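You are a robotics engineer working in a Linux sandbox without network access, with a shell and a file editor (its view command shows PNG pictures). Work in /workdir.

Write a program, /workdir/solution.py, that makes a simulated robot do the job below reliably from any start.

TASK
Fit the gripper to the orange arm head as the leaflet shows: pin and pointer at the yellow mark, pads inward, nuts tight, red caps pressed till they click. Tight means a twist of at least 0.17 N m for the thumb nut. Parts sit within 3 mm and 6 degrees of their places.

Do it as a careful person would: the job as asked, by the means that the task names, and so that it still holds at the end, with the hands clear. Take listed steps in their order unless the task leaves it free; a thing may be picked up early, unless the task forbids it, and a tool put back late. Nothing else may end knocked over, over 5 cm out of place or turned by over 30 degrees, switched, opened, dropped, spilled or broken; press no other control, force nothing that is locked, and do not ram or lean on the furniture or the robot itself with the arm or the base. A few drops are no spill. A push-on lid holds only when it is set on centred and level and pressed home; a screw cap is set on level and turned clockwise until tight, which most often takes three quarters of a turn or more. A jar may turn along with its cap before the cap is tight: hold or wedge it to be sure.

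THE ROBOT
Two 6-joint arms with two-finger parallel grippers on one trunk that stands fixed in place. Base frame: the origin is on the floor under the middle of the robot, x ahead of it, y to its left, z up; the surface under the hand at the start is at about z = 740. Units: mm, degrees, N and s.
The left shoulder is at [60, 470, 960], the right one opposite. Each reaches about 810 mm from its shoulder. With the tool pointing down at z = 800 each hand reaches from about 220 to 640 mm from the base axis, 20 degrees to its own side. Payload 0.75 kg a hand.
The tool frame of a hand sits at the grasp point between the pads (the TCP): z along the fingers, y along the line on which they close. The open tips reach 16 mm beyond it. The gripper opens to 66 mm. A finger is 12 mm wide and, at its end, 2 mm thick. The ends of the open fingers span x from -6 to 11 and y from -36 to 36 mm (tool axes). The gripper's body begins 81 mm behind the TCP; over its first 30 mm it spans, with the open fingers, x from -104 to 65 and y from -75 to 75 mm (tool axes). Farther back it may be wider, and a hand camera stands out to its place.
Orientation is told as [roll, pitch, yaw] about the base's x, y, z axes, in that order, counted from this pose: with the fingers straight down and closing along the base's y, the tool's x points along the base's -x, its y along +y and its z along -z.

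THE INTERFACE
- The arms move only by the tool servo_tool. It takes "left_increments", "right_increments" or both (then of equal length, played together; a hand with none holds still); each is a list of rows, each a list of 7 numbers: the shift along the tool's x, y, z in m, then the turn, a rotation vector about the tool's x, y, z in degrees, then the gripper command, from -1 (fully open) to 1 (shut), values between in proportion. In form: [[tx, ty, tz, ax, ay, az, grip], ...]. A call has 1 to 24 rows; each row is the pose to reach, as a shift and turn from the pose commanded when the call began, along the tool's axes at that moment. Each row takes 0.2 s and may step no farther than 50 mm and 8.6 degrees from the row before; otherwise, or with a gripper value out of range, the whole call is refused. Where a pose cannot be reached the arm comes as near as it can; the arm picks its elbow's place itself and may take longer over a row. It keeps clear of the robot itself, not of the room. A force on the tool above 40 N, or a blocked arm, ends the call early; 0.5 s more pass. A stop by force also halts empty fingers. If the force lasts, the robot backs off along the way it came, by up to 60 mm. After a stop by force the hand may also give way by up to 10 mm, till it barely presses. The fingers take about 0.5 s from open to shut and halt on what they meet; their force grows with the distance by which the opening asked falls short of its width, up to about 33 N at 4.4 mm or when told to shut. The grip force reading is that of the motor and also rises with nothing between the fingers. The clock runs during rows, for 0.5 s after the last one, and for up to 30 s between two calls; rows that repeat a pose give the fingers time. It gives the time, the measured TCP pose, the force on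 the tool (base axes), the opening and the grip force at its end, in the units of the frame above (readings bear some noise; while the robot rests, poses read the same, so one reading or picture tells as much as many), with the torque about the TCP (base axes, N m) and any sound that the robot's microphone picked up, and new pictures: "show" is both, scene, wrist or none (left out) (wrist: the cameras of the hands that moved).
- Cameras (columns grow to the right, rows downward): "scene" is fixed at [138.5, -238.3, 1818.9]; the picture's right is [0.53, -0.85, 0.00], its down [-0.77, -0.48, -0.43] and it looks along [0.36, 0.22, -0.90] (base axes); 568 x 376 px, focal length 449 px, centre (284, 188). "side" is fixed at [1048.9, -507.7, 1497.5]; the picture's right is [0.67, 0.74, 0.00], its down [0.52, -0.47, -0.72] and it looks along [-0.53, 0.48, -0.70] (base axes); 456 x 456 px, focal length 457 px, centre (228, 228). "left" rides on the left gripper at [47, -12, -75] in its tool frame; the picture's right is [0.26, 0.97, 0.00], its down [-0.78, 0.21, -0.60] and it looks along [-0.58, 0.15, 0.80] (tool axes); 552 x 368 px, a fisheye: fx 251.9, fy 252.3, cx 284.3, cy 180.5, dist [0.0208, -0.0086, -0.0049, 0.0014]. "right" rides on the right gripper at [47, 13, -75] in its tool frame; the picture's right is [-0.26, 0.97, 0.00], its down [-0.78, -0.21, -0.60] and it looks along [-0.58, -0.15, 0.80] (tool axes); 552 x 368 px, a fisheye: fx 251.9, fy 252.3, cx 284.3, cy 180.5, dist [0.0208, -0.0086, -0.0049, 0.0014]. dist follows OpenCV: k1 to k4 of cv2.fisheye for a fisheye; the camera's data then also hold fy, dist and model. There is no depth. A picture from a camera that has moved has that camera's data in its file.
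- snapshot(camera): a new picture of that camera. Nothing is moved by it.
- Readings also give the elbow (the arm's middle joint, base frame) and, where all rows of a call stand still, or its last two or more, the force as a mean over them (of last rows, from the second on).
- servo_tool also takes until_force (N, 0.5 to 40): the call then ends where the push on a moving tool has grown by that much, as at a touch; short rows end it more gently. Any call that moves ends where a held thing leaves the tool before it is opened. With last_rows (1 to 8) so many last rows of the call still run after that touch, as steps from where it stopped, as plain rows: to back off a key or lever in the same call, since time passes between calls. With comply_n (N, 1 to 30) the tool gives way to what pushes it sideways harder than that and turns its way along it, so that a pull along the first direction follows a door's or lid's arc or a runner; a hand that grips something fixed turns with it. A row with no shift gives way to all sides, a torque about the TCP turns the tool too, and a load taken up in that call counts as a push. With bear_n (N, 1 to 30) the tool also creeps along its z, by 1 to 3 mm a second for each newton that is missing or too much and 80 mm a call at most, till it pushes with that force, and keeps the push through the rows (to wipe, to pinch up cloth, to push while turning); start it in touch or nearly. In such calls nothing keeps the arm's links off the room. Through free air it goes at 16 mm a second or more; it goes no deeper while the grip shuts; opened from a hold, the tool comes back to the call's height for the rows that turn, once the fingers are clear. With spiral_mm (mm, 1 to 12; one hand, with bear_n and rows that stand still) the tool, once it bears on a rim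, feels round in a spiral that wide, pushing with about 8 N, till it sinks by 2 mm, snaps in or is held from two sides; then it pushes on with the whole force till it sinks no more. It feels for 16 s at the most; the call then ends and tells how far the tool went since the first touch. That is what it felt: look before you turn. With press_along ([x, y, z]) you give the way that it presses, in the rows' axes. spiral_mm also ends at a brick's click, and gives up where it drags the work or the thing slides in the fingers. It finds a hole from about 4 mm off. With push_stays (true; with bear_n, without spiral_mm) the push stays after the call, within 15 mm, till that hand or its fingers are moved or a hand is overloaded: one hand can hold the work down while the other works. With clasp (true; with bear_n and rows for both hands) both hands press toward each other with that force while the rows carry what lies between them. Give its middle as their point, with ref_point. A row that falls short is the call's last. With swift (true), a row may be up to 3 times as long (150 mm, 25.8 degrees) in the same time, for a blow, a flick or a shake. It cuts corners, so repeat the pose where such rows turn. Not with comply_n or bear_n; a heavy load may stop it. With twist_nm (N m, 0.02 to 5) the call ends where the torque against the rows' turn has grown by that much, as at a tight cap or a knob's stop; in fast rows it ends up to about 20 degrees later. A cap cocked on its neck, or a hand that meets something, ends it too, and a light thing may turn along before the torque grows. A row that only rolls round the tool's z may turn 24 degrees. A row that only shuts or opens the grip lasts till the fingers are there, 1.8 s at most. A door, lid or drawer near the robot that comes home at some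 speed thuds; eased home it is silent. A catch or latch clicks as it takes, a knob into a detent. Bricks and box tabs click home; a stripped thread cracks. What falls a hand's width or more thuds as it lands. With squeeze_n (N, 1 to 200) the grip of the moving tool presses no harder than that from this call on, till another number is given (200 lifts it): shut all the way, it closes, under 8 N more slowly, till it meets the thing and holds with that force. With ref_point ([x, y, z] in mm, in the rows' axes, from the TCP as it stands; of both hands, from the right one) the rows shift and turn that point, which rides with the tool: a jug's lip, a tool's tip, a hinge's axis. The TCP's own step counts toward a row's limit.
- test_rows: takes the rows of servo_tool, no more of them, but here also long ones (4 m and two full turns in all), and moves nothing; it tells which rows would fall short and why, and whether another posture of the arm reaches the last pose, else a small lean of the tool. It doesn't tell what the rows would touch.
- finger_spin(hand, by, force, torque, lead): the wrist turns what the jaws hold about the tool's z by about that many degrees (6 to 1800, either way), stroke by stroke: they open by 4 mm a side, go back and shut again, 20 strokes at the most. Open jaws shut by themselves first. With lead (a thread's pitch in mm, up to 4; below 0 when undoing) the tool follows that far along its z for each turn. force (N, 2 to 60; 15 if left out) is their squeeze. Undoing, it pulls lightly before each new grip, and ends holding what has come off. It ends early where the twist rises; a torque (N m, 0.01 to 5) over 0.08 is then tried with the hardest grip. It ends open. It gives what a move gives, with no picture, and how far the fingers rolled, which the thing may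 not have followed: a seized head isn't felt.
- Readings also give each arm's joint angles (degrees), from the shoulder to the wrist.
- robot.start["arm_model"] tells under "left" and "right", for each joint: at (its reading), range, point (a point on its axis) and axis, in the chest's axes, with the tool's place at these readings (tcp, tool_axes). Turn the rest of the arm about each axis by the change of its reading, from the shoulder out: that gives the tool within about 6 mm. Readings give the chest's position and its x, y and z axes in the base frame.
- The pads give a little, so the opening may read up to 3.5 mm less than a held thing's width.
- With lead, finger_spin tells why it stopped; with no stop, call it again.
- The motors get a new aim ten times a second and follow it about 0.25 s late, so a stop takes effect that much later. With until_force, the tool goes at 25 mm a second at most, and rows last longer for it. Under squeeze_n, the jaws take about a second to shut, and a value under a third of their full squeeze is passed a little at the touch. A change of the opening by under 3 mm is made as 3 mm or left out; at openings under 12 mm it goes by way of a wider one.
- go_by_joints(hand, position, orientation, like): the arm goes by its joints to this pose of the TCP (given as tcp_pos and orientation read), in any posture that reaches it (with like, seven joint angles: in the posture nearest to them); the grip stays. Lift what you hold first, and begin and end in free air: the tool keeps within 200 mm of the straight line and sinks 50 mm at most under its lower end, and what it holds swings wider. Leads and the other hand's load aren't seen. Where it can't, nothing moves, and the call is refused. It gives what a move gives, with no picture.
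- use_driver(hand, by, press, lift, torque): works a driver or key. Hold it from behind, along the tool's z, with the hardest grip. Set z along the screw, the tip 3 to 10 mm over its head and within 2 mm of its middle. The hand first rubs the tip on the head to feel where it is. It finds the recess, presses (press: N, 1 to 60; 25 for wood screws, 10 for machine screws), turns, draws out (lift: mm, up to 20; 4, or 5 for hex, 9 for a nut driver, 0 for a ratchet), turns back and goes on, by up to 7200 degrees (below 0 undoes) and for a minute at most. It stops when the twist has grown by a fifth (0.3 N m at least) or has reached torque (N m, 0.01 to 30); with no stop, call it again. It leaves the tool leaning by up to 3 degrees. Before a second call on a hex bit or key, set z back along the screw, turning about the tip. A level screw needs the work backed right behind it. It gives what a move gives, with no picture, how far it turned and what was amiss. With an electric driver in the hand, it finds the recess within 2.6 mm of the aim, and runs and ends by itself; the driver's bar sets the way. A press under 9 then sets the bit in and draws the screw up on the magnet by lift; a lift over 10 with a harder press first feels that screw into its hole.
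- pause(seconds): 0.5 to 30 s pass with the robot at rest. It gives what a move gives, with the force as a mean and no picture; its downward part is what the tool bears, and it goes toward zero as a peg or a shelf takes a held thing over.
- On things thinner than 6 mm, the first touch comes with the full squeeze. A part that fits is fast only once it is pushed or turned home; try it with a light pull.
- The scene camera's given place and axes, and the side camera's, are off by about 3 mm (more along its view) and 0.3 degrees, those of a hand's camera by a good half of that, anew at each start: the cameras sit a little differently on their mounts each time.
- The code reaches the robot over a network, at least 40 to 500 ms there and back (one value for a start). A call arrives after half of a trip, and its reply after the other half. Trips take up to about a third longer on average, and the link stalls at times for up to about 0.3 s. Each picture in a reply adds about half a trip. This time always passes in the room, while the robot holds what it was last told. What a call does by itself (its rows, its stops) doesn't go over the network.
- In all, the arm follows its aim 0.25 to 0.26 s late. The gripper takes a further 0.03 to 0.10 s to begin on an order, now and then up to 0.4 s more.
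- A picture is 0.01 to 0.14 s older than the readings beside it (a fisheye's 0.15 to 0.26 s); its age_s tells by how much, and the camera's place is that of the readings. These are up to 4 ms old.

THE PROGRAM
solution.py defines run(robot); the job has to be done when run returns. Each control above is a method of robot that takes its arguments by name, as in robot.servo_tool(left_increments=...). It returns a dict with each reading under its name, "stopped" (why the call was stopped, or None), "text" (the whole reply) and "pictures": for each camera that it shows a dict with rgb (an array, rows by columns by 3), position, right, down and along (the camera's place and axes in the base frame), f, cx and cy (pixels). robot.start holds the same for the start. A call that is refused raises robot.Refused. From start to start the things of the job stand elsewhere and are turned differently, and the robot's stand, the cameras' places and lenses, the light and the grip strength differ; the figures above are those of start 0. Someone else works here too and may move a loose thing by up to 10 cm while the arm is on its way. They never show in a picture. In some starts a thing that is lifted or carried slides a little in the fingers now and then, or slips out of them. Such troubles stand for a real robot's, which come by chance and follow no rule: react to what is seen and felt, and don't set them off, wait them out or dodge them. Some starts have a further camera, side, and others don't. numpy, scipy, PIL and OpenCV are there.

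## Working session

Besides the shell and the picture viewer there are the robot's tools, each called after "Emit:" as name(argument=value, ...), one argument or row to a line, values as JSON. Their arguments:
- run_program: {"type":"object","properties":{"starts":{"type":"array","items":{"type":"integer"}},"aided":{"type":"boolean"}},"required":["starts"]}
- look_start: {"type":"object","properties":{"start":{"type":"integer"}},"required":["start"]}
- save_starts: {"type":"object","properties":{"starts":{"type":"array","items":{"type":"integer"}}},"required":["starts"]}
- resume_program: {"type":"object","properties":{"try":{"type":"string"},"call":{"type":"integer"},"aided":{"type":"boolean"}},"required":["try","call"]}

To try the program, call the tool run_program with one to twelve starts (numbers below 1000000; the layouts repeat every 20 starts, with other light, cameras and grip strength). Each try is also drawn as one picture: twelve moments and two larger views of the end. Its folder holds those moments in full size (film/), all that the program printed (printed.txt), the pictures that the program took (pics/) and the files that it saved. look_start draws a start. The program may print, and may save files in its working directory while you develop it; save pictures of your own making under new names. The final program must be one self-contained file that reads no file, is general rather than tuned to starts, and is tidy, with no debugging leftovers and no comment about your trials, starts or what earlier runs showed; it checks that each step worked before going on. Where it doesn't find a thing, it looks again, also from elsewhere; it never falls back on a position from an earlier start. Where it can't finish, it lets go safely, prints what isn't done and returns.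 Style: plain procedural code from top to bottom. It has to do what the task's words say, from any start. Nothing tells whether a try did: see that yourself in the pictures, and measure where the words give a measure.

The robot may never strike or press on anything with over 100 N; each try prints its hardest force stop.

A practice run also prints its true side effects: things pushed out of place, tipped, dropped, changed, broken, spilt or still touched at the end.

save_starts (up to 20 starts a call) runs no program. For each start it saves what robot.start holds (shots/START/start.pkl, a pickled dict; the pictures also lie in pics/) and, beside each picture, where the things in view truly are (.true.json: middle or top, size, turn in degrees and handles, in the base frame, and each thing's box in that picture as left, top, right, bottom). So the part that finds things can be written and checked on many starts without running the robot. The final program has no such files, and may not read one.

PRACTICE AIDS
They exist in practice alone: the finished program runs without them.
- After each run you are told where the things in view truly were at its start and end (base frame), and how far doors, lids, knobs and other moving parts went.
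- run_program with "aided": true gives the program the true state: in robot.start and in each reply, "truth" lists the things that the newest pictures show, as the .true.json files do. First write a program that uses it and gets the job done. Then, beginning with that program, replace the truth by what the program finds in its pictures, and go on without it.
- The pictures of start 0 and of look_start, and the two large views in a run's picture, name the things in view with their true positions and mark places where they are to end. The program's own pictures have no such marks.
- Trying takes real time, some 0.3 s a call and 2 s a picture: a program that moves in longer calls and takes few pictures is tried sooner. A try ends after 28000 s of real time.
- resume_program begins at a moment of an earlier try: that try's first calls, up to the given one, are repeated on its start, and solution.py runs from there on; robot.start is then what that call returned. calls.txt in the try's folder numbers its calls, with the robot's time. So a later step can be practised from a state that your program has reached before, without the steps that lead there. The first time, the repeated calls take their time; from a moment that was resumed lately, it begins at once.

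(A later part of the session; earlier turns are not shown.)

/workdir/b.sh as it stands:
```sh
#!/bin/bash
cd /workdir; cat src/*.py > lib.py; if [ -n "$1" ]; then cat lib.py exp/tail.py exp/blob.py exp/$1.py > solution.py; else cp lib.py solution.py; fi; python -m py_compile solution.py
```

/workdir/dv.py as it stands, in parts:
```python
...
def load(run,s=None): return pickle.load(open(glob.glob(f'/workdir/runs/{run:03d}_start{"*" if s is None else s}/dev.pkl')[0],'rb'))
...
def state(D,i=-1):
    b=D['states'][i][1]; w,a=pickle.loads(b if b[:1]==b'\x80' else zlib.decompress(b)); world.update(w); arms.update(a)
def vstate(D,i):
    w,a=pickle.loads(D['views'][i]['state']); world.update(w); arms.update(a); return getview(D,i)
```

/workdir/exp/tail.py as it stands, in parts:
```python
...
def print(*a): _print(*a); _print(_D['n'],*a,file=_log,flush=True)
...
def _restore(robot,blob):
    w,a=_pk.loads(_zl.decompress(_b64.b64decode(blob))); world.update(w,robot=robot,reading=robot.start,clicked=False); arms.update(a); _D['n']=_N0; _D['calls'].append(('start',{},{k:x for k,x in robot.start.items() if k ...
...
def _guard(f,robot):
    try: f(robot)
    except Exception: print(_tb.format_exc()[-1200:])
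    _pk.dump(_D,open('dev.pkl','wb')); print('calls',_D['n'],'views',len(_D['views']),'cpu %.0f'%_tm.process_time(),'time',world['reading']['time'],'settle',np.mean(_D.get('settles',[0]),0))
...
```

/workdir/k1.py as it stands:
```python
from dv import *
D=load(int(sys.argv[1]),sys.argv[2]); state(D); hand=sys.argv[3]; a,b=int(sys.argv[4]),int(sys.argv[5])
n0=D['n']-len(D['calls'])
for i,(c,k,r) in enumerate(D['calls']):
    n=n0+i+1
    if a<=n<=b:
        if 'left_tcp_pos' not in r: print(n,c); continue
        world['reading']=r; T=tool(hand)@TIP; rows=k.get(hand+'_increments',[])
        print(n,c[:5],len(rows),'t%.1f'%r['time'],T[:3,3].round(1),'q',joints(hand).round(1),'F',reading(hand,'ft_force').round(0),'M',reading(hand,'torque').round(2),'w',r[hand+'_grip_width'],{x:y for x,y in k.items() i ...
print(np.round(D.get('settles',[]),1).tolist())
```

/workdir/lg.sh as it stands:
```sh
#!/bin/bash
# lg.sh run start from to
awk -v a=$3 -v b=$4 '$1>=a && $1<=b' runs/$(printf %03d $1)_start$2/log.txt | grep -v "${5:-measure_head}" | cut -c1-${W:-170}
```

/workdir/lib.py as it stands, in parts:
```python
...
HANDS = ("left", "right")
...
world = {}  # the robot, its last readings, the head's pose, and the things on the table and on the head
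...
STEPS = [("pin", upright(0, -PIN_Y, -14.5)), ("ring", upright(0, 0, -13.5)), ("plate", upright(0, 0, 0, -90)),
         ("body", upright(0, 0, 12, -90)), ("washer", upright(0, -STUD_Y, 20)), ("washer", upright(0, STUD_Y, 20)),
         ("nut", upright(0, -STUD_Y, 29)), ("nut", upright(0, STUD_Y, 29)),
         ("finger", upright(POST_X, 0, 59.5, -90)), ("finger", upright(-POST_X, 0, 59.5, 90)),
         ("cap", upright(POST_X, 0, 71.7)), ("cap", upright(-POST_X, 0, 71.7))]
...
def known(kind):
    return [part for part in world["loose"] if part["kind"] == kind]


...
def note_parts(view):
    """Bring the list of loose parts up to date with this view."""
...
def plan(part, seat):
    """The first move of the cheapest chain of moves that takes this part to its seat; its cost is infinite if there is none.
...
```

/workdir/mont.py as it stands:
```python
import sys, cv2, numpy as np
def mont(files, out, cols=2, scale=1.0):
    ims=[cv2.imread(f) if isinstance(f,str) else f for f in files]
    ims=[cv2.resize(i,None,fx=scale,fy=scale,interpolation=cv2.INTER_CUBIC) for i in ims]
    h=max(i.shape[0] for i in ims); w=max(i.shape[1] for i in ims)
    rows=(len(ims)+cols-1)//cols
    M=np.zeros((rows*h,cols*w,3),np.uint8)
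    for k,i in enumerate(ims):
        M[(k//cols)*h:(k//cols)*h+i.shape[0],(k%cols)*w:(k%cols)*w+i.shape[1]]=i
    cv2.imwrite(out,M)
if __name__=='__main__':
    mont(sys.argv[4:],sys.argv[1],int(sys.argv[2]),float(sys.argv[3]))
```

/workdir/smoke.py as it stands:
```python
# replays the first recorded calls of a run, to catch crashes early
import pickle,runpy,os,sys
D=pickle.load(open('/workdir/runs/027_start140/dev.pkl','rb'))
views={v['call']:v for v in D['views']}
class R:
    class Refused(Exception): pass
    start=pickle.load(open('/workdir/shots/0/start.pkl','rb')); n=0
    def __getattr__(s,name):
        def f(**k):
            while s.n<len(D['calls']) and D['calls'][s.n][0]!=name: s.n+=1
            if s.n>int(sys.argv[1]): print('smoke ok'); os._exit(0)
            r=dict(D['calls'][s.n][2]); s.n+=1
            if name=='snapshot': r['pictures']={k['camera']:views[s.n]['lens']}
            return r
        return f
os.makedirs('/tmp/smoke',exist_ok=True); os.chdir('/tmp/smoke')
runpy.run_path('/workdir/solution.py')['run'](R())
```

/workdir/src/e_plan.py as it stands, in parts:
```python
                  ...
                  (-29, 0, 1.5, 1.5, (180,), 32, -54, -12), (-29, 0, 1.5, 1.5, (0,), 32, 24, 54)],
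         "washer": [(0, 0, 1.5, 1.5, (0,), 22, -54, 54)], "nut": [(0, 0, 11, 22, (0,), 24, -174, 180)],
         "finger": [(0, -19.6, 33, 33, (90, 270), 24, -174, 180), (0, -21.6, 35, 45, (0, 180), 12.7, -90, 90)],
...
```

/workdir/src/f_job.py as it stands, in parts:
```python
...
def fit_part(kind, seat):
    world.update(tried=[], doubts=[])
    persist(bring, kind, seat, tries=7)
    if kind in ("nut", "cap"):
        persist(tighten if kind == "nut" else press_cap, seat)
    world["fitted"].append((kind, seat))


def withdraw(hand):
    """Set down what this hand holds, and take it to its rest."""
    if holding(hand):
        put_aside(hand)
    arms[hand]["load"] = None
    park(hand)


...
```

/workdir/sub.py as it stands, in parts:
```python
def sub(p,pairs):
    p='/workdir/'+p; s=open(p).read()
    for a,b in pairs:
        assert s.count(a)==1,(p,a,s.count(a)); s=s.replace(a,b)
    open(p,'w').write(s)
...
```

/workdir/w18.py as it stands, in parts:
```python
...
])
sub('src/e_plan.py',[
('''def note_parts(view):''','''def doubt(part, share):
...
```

```bash
cd /workdir && cat mk.py mk2.py exp/t13.py exp/inject.py exp/t12.py; wc -c exp/blob.py exp/full.py
```

```text
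import sys,pickle,zlib,base64,glob
D=pickle.load(open(glob.glob(f'/workdir/runs/{int(sys.argv[1]):03d}_start{sys.argv[2]}/dev.pkl')[0],'rb'))
n,b=D['states'][int(sys.argv[3])]; print('states at',[s[0] for s in D['states']],'-> call',n)
if b[:1]==b'\x80': b=zlib.compress(b)
open('/workdir/exp/blob.py','w').write('_BLOB=%r; _N0=%d\n'%(base64.b64encode(b).decode(),n))
import sys,pickle,zlib,base64,glob
D=pickle.load(open(glob.glob(f'/workdir/runs/{int(sys.argv[1]):03d}_start{sys.argv[2]}/dev.pkl')[0],'rb'))
v=D['views'][int(sys.argv[3])]; w,a=pickle.loads(zlib.decompress(D['states'][0][1])); w2,a=pickle.loads(v['state']); w.update(w2); w.setdefault('fallen',set())
for p in w['loose']: p.setdefault('ground','table')
print('call',v['call'])
open('/workdir/exp/blob.py','w').write('_BLOB=%r; _N0=%d\n'%(base64.b64encode(zlib.compress(pickle.dumps((w,a)))).decode(),v['call']))

def _nut(place):
    c=[c for c in _D['calls'] if c[2].get('truth')][-1]
    t=min([t for t in c[2]['truth'] if t['name']=='thumb nut'],key=lambda t:norm(np.array(t['centre'])[:2]-place[:2,3])); return t['yaw']
def _rep(tag,hand,place,r=None):
    T=tool(hand); M=reading(hand,'torque'); F=reading(hand,'ft_force'); off=(T[:3,3]-place[:3,3])/1000
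    _say(tag,'nut %d'%_nut(place),'yaw %.1f'%yaw_of(T@DOWN),'Mz %.2f Max %.2f M6 %.2f'%(M[2],M[2]+np.cross(off,F)[2],-M@T[:3,2]),'F',F.round(0),'w%.1f g%.0f'%(reading(hand,'grip_width'),reading(hand,'grip_force')),'tip',((T@TIP)-place)[:3,3].round(1),(r or {}).get('stopped') or '')
def _swing(hand,place,angle,step=8,push=0.,lead=1,**k):
    T,axis=tool(hand),pose(place[:3,3])
    poses=[axis@pose((0,0,-a*PITCH/360*lead),(0,0,-a))@inv(axis)@T for a in np.linspace(0,angle,int(round(abs(angle)/step))+1)[1:]]
    return follow(hand,[backward(hand,within_reach(hand,T,603)) for T in poses],False,push,**k)
def _exp(robot):
    _restore(robot,_BLOB); seat=STEPS[6][1]; hand='right'
    yaws,lean=longest_stroke(hand,world['head']@seat)
    score,nut,head=locate(look(hand),'nut',seat,(7,3.5,0)); place=head@seat; left=7
    here=[yaws[len(yaws)//2]]
    def goto(yaw,h,dx=0):
        grip(hand,34,2)
        way=np.linspace(here[0],yaw,int(abs(yaw-here[0])/8)+2)
        poses=[pose(place[:3,3]+[0,0,h],(0,0,y))@tool_at((dx,0,0),0,lean) for y in way]
        follow(hand,[backward(hand,T) for T in poses]); settle(hand,poses[-1],within=1.5,tries=2); grip(hand,0,3); here[0]=yaw
    def sw(a,*b,**k):
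        r=_swing(hand,place,a,*b,**k); here[0]-=a; return r
    glide(hand,tool_at(place[:3,3]+[0,0,12+left],here[0],lean),5)
    for i in range(14):
        goto(yaws[0],12+left); sw(136); _rep('free',hand,place); left-=136*PITCH/360
    for i in range(3):
        goto(yaws[0],12.3); n0=_nut(place); _rep('start',hand,place)
        T,axis=tool(hand),pose(place[:3,3])
        for a in range(4,137,4):
            P=[axis@pose(turn=(0,0,-b))@inv(axis)@T for b in (a-2,a)]
            follow(hand,[backward(hand,P) for P in P],False); _rep('step%d'%i,hand,place)
        here[0]-=136
    def trial(tag,h=12,dx=0,step=8,push=0.,strokes=2,**k):
        goto(yaws[-1]+30,14); sw(-72,lead=0); _rep('  loosened',hand,place)
        for i in range(strokes):
            goto(yaws[0],h,dx); r=sw(136 if i==0 else 64,step,push,0,**k); _rep(tag,hand,place,r)
            if r['stopped']: here[0]=yaw_of(tool(hand)@DOWN)
    for h in (12,15,18,10): trial('h%d'%h,h)
    trial('dx-3',14,-3); trial('dx3',14,3); trial('dx6',14,6)
    trial('slow',14,0,3); trial('push',14,0,8,4.)
    for t in (.15,.2,.25,.3): trial('twist%.2f'%t,14,twist_nm=t)
    grip(hand,34,2)
def run(robot): _guard(_exp,robot)
# ---- practice only: open the gripper in mid carry on some steps, to exercise the recovery
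_tv=travel
def travel(hand,goal):
    load=arms[hand]['load']; n=len(world['fitted'])
    if load and n in _T['inject']:
        _T['inject'].remove(n)
        for other in HANDS:
            if other!=hand: park(other)
        path=route(hand,goal); cut=max(1,int(len(path)*_T['rng'].uniform(.1,.8)))
        follow(hand,path[:cut]); at=tool(hand)@load['pose']
        arms[hand]['opening']=min(load['width']+5,66); follow(hand,(path[cut:cut+2]+[path[-1]]*2)[:2]); grip(hand,arms[hand]['opening'],2); grip(hand,0,3)
        _say('DROP',load['kind'],_f(at))
        raise Trouble('injected drop')
    _tv(hand,goal)
_rc=recover
def recover(hand,kind):
    _rc(hand,kind); _say('recovered',kind,[(_f(p['pose']),p['ground'],round(p['sure'],2)) for p in known(kind)],'TRUE',[(t[1],t[3]) for t in _truth(kind)])
def run(robot):
    _T['rng']=np.random.default_rng(int(abs(robot.start['right_tcp_pos'][0])*1000+abs(robot.start['left_tcp_pos'][2])*10))
    _T['inject']=set(_T['rng'].choice(12,4,replace=False).tolist()); _say('inject',_T['inject'])
    _guard(_run,robot)

# ---- drop experiment
_junk=[]; _obs=obstacles
def obstacles(but=None): return _obs(but)+_junk
def _drop(hand,path,cut):
    load=arms[hand]['load']
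    if cut>0:
        r=follow(hand,path[:cut])
    rest=(path[cut:cut+4]+[path[-1]]*4)[:4]
    poses=[forward(hand,q-arms[hand]['offsets']-trail(hand,q)[0]) for q in rest]
    arm=arms[hand]
    rows=[[*(twist(inv(arm['sent'])@T)*[1e-3,1e-3,1e-3,1,1,1]).tolist(),1 if i<1 else 1-min(load['width']+5,66)/33] for i,T in enumerate(poses)]
    r=ask('servo_tool',**{hand+'_increments':rows}); arm['sent']=read_pose(hand) if r['stopped'] else poses[-1]
    at=forward(hand,rest[1])@load['pose']; arm['load']=None; arm['opening']=min(load['width']+5,66)
    return at
def _one(kind,seat,rng):
    part,move=choose(kind,seat); hand=move['hand']; take(part,move); load=arms[hand]['load']
    mode='A' if rng.random()<0.55 else 'B'
    if mode=='A':
        place=move['end']@inv(move['grasp']['tool'])
        path=route(hand,raised(place,20 if move['spot'] is not None else DEPTH[kind]+15)@inv(load['pose'])); cut=int(rng.integers(0,len(path)))
    else:
        shape=hand_points(load['width'],load); best=None
        for a in rng.permutation(12):
            T=pose((96*np.cos(a*.52),96*np.sin(a*.52),rng.uniform(0,25)))@tool(hand)
            if np.isfinite(strain(hand,T)) and on_map(world['table'],T[None,:3,3])[0]>70:
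                p=straight(hand,tool(hand),T,24)
                if min(clearance(forward(hand,q),shape,obstacles()) for q in p)>8: best=p; break
        path=best or [joints(hand)]*3; cut=1
    at=_drop(hand,path,cut); grip(hand,66,3); ids=[look(hand)['id']]
    under=upright(*at[:2,3],TABLE_Z if distances(head_solids(),np.array([[*at[:2,3],TABLE_Z+30]]))[0]>0 else FLANGE_Z)
    glide(hand,within_reach(hand,raised(tool(hand),50)),20)
    for stand in vantages(hand,'pin',under,150,obstacles())[:2]: ids.append(look_from(hand,stand)['id'])
    park(hand); ids.append(look('scene')['id'])
    ts=[t for c in _D['calls'][-9:] for t in c[2].get('truth') or [] if _NAME.get(t['name'])==kind]
    ts=[t for t in ts if not any(p['kind']==kind and norm(p['pose'][:2,3]-t['centre'][:2])<12 for p in world['loose']) and not any(norm(j['centre']-t['centre'][:2])<3 for j in _junk)]
    t=min(ts[::-1],key=lambda t:norm(np.array(t['centre'][:2])-at[:2,3]),default=None)
    if t:
        c=np.array(t['centre'],float)
        for stand in vantages(hand,'pin',upright(*c[:2],c[2]-12),75+0.7*extent(MODELS[kind])[1],obstacles())[:1]: ids.append(look_from(hand,stand)['id'])
        _junk.append(rod(c[0],c[1],max(t['size'][:2])/2+2,TABLE_Z,t['foot_top_z'][1]))
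    _D.setdefault('drops',[]).append(dict(kind=kind,mode=mode,at=at,ids=ids,truth=t,hand=hand,lean=load['lean']))
    _say('DROP',kind,mode,'lean',load['lean'],_f(at),'->',t and (t['centre'],t['yaw'],t['tilt'],t['foot_top_z']))
def _exp(robot):
    begin(robot); survey(); _state(); world['tried']=[]; world['detours']=0
    rng=np.random.default_rng(int(abs(robot.start['right_tcp_pos'][0])*1000+abs(robot.start['left_tcp_pos'][2])*10))
    _np=globals()['note_parts']
    def note(view):
        _np(view); world['loose']=[p for p in world['loose'] if not any(norm(j['centre']-p['pose'][:2,3])<22 for j in _junk)]
    globals()['note_parts']=note
    globals()['search']=lambda kind: None
    for i in [0,1,6,8,10,7,9,11,4,2,3]:
        kind,seat=STEPS[i]
        if not any(p['kind']==kind for p in world['loose']): continue
        try: free_hands(); _one(kind,seat,rng)
        except Exception as t: print('FAILED',kind,repr(t)[:150])
def run(robot): _guard(_exp,robot)
0 exp/blob.py
0 exp/full.py
0 total
```

```bash
cd /workdir && export OMP_NUM_THREADS=1 && python mk2.py 31 205 44 && cat > exp/t14.py <<'E'
def _exp(robot):
    _restore(robot,_BLOB)
    for kind,seat in STEPS[len(world['fitted']):6]: fit_part(kind,seat)
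    for hand in HANDS: withdraw(hand)
def run(robot): _guard(_exp,robot)
E
./b.sh t14 && cat > z6.py <<'E'
from dv import *
D=load(31,205); state(D); v=vstate(D,45); world['doubts']=[]; world['fallen'].add('washer'); world['tried']=[]; world['detours']=0
world['reading']=D['calls'][201][2]
note_parts(v)
for p in known('washer'):
    for s in (4,5):
        t=time.time(); m=plan(p,STEPS[s][1]); print(p['pose'][:3,3],s,m['cost'],m['hand'],m.get('grasp',{}).get('lean'),m.get('ground'),time.time()-t)
E
python z6.py
```

```text
call 199
[ 339.53 -157.71  739.96] 4 4.796748142603896 right 18 None 0.536841869354248
[ 339.53 -157.71  739.96] 5 8.197332219251326 right 6 table 1.286407470703125
[297.05 -37.59 750.99] 4 inf right None None 0.8774452209472656
[297.05 -37.59 750.99] 5 inf right None None 0.8290863037109375
```

```bash
cd /workdir && export OMP_NUM_THREADS=1 && python - <<'E'
from sub import *
sub('src/e_plan.py',[('"washer": [(0, 0, 1.5, 1.5, (0,), 22, -54, 54)]','"washer": [(0, 0, 1.5, 7.5, (0,), 22, -90, 90)]')])
E
./b.sh t14 && python z6.py
```

```text
[ 339.53 -157.71  739.96] 4 4.796748142603896 right 18 None 0.4914896488189697
[ 339.53 -157.71  739.96] 5 8.197332219251326 right 6 table 1.103379726409912
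[297.05 -37.59 750.99] 4 14.592618872888556 right -84 table 1.8171956539154053
[297.05 -37.59 750.99] 5 14.691857258198974 left -90 table 1.5680298805236816
```

Emit:
resume_program(
  try="031_start205",
  call=199,
)

```text
start 205: the program ran to its end; ended at 688 s after 140 calls; force stops 0; side effects: none; picture: runs/032_start205/film.png
truly, at the start (base frame, mm): centring ring middle [315.0, 367.0, 752.0], turned 114.0 degrees; index pin middle [257.0, 107.0, 752.0], turned 90.0 degrees; adaptor plate middle [485.0, 360.0, 746.0], turned -78.0 degrees; gripper body middle [696.0, 226.0, 774.0], turned 107.0 degrees; thick washer middle [295.0, -47.0, 744.0], turned -173.0 degrees; gripper finger middle [413.0, -146.0, 767.0], turned -11.0 degrees; thick washer middle [342.0, -161.0, 744.0], turned -170.0 degrees; gripper finger middle [281.0, -107.0, 767.0], turned 148.0 degrees; thumb nut middle [292.0, 52.0, 752.0], turned 19.0 degrees; lock cap middle [493.0, -87.0, 748.0], turned -23.0 degrees; thumb nut middle [383.0, -234.0, 752.0], turned -101.0 degrees; lock cap middle [482.0, -149.0, 748.0], turned 173.0 degrees; leaflet middle [722.0, -199.0, 873.0], turned -104.0 degrees
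truly, at the end (base frame, mm): index pin middle [440.0, 35.0, 838.0], turned 75.0 degrees; adaptor plate middle [440.0, 71.0, 846.0], turned -90.0 degrees; gripper body middle [440.0, 63.0, 886.0], turned -90.0 degrees; thick washer middle [439.0, 130.0, 864.0], turned -179.0 degrees; gripper finger middle [413.0, -146.0, 767.0], turned -11.0 degrees; thick washer middle [440.0, 10.0, 864.0], turned -100.0 degrees; gripper finger middle [281.0, -107.0, 767.0], turned 148.0 degrees; thumb nut middle [292.0, 52.0, 752.0], turned 19.0 degrees; lock cap middle [493.0, -87.0, 748.0], turned -23.0 degrees; thumb nut middle [383.0, -234.0, 752.0], turned -101.0 degrees; lock cap middle [482.0, -149.0, 748.0], turned 173.0 degrees
Trying again: the fingers did not get round the washer
calls 339 views 30 cpu 59 time 687.5 settle [1.12 1.13]
```

```bash
cd /workdir; ./lg.sh 32 205 199 400
```

```text
 202 note_parts v0 nu0.85(289,54) wa0.81(339,-157) nu0.79(379,-229) fi0.75(273,-110) wa0.73(292,-44 t89 table) ca0.70(478,-145) fi0.68(412,-133)
 207 note_parts v1 nu0.85(383,-230) ca0.76(482,-146) ca0.75(492,-83) wa0.74(342,-159) fi0.73(415,-135)
 217 tell_rest 0.89 <342.3 -159.2 739.6 y0.0 t0.0>
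 217 choose ==== washer <342.3 -159.2 739.6 y0.0 t0.0> right lean18 cost4.8  t441
 220 part v5 0.88 [-0.5 -0.5 -0.3  0.  -0.   0. ] 
 227 load v6 f1.00 (tight 0.82 wide 0.85) [-0.9  0.3 -0.5  0.  -0.  -0. ] w21.0 t0.5 
 231 load v7 f1.00 (tight 0.83 wide 0.83) [ 0.2  0.2 -0.1  0.  -0.  -0. ] w21.0 t0.5 
 233 lower 20.0 () -> 18.9 xy[-0.6  0.4]
 234 lower 15.0 (2.5,) -> 11.6 xy[-0.6 -0.4]
 234 enter True 
 235 lower 2.6 (2,) -> -0.2 xy[-0.3 -0.1]
 236 lower -0.2 (0,) -> 1.0 xy[ 0.9 -0.2]
 239 locate v8 0.77 [-0.  -0.  -0.6] e [0.77 0.42 0.43 0.44] c [0.92 0.86 0.79 0.48] 
 244 note_parts v9 nu0.82(379,-228) wa0.76(291,-44 t89 table) fi0.75(273,-110) ca0.73(478,-145) fi0.73(411,-133)
 254 tell_rest 0.84 <297.0 -37.3 751.0 y-126.5 t90.0>
 254 choose ==== washer <297.0 -37.3 751.0 y-126.5 t90.0> left lean-90 cost14.7 RELAY<333.9 232.2 751.0 y30.0 t90.0> t515
 259 part v13 0.79 [-0.2 -0.3 -0.2  0.  -0.   1.9] 
266 Trying again: the fingers did not get round the washer
 269 note_parts v14 nu0.81(379,-228) wa0.77(297,-37 t89 table) fi0.76(273,-109) ca0.75(478,-145) fi0.70(411,-133)
 279 tell_rest 0.84 <291.5 -44.2 751.0 y54.3 t90.0>
 279 choose ==== washer <291.5 -44.2 751.0 y54.3 t90.0> left lean90 cost14.7 RELAY<326.1 227.8 751.0 y30.0 t90.0> t563
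 284 part v18 0.84 [ 0.2 -0.3 -0.1  0.  -0.   1.1] 
 292 load v19 f1.00 (tight 0.78 wide 0.82) [0.5 1.1 0.3 0.  0.  0. ] w20.4 t89.9 
 296 load v20 f1.00 (tight 0.71 wide 0.84) [-0.4  0.1  0.6  0.   0.   0. ] w20.4 t90.5 
 298 lower 6.0 () -> 5.2 xy[-5.2  0.2]
 299 lower -2.0 (1.5,) -> -0.7 xy[ 0.7 -0.8]
 302 part v21 0.73 [ 0.1 -3.1 -0.  -0.   0.  -0.8] 
 305 note_parts v22 wa0.67(326,224 t90 table)
 315 tell_rest 0.76 <334.5 229.0 751.0 y-150.1 t90.0>
 315 choose ==== washer <334.5 229.0 751.0 y-150.1 t90.0> left lean48 cost10.4  t638
 318 part v26 0.81 [ 0.   0.2 -0.1  0.  -0.  -1.3] 
 325 load v27 f1.00 (tight 0.87 wide 0.87) [ 0.   0.8 -0.3 -0.  -0.1  0. ] w20.4 t89.7 
 330 load v28 f1.00 (tight 0.71 wide 0.75) [ 0.2 -0.2 -0.6 -0.  -0.1  0. ] w20.7 t0.1 
 331 lower 20.0 () -> 19.2 xy[-0.1 -0. ]
 332 lower 15.0 (2.5,) -> 9.7 xy[-1.2 -1.1]
 332 enter True 
 333 lower 0.7 (2,) -> 0.2 xy[-0.7 -0.2]
 334 lower 0.2 (0,) -> 0.3 xy[-0.6 -0.4]
 337 locate v29 0.78 [-0.1  0.1  0. ] e [0.78 0.43 0.45 0.21] c [0.93 0.89 0.5  0.56] 
339 calls 339 views 30 cpu 59 time 687.5 settle [1.12 1.13]
```

```bash
cd /workdir && export OMP_NUM_THREADS=1; python k1.py 32 205 left 255 267 | cut -c1-200 | head -13; python k1.py 32 205 left 284 300 | cut -c1-200 | head -17
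```

```text
255 servo 1 t519.7 [314.8   5.7 861.1] q [ 58.3  36.7  71.    9.2  67.6 -60. ] F [-3.  3.  1.] M [-0.03 -0.1   0.09] w 37.8 {}  
256 servo 6 t521.7 [291.5 -41.  771.8] q [ 66.1  55.2  53.3   0.   71.8 -60.7] F [-1.  2.  1.] M [0.05 0.03 0.05] w 37.8 {}  
257 servo 2 t522.8 [296.  -39.6 771.9] q [ 65.6  55.2  53.3  -0.1  71.7 -60.7] F [ 0. -1. -2.] M [ 0.05  0.01 -0.03] w 37.8 {}  
258 servo 2 t524.0 [295.6 -40.9 773.8] q [ 65.7  55.   53.3  -0.   71.7 -60.7] F [ 2. -3. -1.] M [-0.05 -0.08 -0.01] w 37.8 {}  
259 snapshot
260 servo 2 t525.5 [293.3 -41.4 768.7] q [ 65.9  55.5  53.4  -0.   71.2 -59.4] F [-3.  7.  1.] M [-0.04 -0.07 -0.1 ] w 37.8 {}  
261 servo 1 t526.4 [292.9 -41.1 767.5] q [ 66.   55.6  53.3  -0.   71.3 -59.1] F [-3.  8.  1.] M [-0.04 -0.01 -0.05] w 37.8 {}  
262 servo 6 t528.4 [292.6 -39.9 744.1] q [ 65.9  57.9  53.6   0.   69.1 -58.8] F [-2.  3.  0.] M [ 0.07 -0.01  0.01] w 37.8 {}  
263 servo 2 t529.5 [294.3 -43.2 747.4] q [ 65.9  57.8  53.   -0.   69.  -58.7] F [-2.  0. -2.] M [-0.03  0.03  0.08] w 37.8 {}  
264 servo 2 t530.6 [293.5 -40.1 743.7] q [ 65.9  57.7  54.   -0.1  68.4 -58.8] F [ 4. -9. -2.] M [0.04 0.02 0.06] w 37.8 {}  
265 servo 2 t531.8 [293.9 -43.8 750.1] q [ 65.9  57.5  53.    0.2  69.2 -59.2] F [-1.  1. -1.] M [ 0.02 -0.04  0.03] w 37.8 {}  
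266 servo 3 t533.1 [291.8 -38.6 766.3] q [ 65.9  55.5  53.8   0.1  71.4 -58.9] F [ 3. -4. -2.] M [-0.05  0.02 -0.02] w 37.8 {}  
267 servo 11 t537.6 [280.7  -9.4 829.9] q [65.4 35.6 79.3 -0.2 55.  -0.3] F [ 4. -6. -2.] M [ 0.04  0.01 -0.06] w 37.8 {}  
284 snapshot
285 servo 2 t573.1 [295.1 -42.2 770. ] q [ 65.8  55.5  53.2   0.1  71.1 -59. ] F [-3.  8.  1.] M [-0.06  0.07 -0.04] w 37.8 {}  
286 servo 2 t574.3 [294.3 -39.6 765.8] q [ 65.8  55.6  53.7  -0.1  70.9 -58.5] F [0. 1. 1.] M [-0.07  0.   -0.02] w 37.8 {}  
287 servo 2 t575.5 [294.4 -42.  769. ] q [ 65.9  55.5  53.4  -0.2  71.  -58.5] F [ 1.  0. -2.] M [-0.06 -0.02  0.01] w 37.8 {}  
288 servo 1 t576.4 [294.4 -42.2 769.5] q [ 65.9  55.4  53.3  -0.2  71.  -58.5] F [ 0.  0. -3.] M [-0.04 -0.01 -0.03] w 37.8 {}  
289 servo 6 t578.3 [294.  -41.1 747.1] q [ 65.7  57.3  54.1   0.3  68.4 -58.8] F [-1.  2.  2.] M [ 0.04 -0.02  0.03] w 37.8 {}  
290 servo 4 t580.1 [294.8 -40.7 745.8] q [ 65.7  57.5  54.    0.1  68.4 -58.8] F [-1.  1.  4.] M [-0.05  0.02  0.03] w 20.4 {}  
291 servo 6 t582.0 [295.  -41.4 775.9] q [ 65.7  54.8  53.2   0.   71.8 -58.8] F [ 1. -2. -2.] M [-0.09 -0.01 -0.02] w 20.4 {}  
292 snapshot
293 servo 24 t588.8 [344.4  64.1 931.1] q [54.9 30.3 67.9  0.2 81.6 -4.2] F [ 5. -7.  0.] M [ 0.03  0.03 -0.08] w 20.4 {}  
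294 servo 24 t594.5 [330.5 231.7 847.3] q [ 40.6  12.  114.5   0.1  53.4  70.7] F [ 0. -0.  1.] M [ 0.06  0.06 -0.02] w 20.4 {}  
295 servo 6 t596.4 [329.  231.3 767.3] q [ 40.6  22.8 117.6   0.6  39.9  70.7] F [ 0. -1.  3.] M [0.06 0.04 0.02] w 20.4 {}  
296 snapshot
297 servo 2 t598.3 [329.  228.1 761.5] q [ 41.1  23.7 117.5   0.3  38.7  70.8] F [-2.  2.  2.] M [0.04 0.02 0.01] w 20.4 {}  
298 servo 5 t600.0 [329.3 229.3 752.6] q [ 41.1  25.1 117.6  -0.2  37.3  71.1] F [ 1. -0.  2.] M [ 0.04  0.05 -0.02] w 20.4 {}  
299 servo 8 t602.4 [329.7 228.4 746.7] q [ 41.2  26.  117.7  -0.4  36.1  71.3] F [-3.  1.  8.] M [ 0.01  0.11 -0.05] w 20.4 {}  
300 servo 3 t603.9 [328.9 228.8 744.2] q [ 41.3  26.4 117.6  -0.3  36.   71.3] F [-0.  1.  1.] M [0.05 0.   0.02] w 38.6 {}  
```

```bash
cd /workdir && export OMP_NUM_THREADS=1 && : > exp/blob.py && ./b.sh full && timeout 550 python -u smoke.py 30 2>&1 | tail -5
```

```text
smoke ok
```

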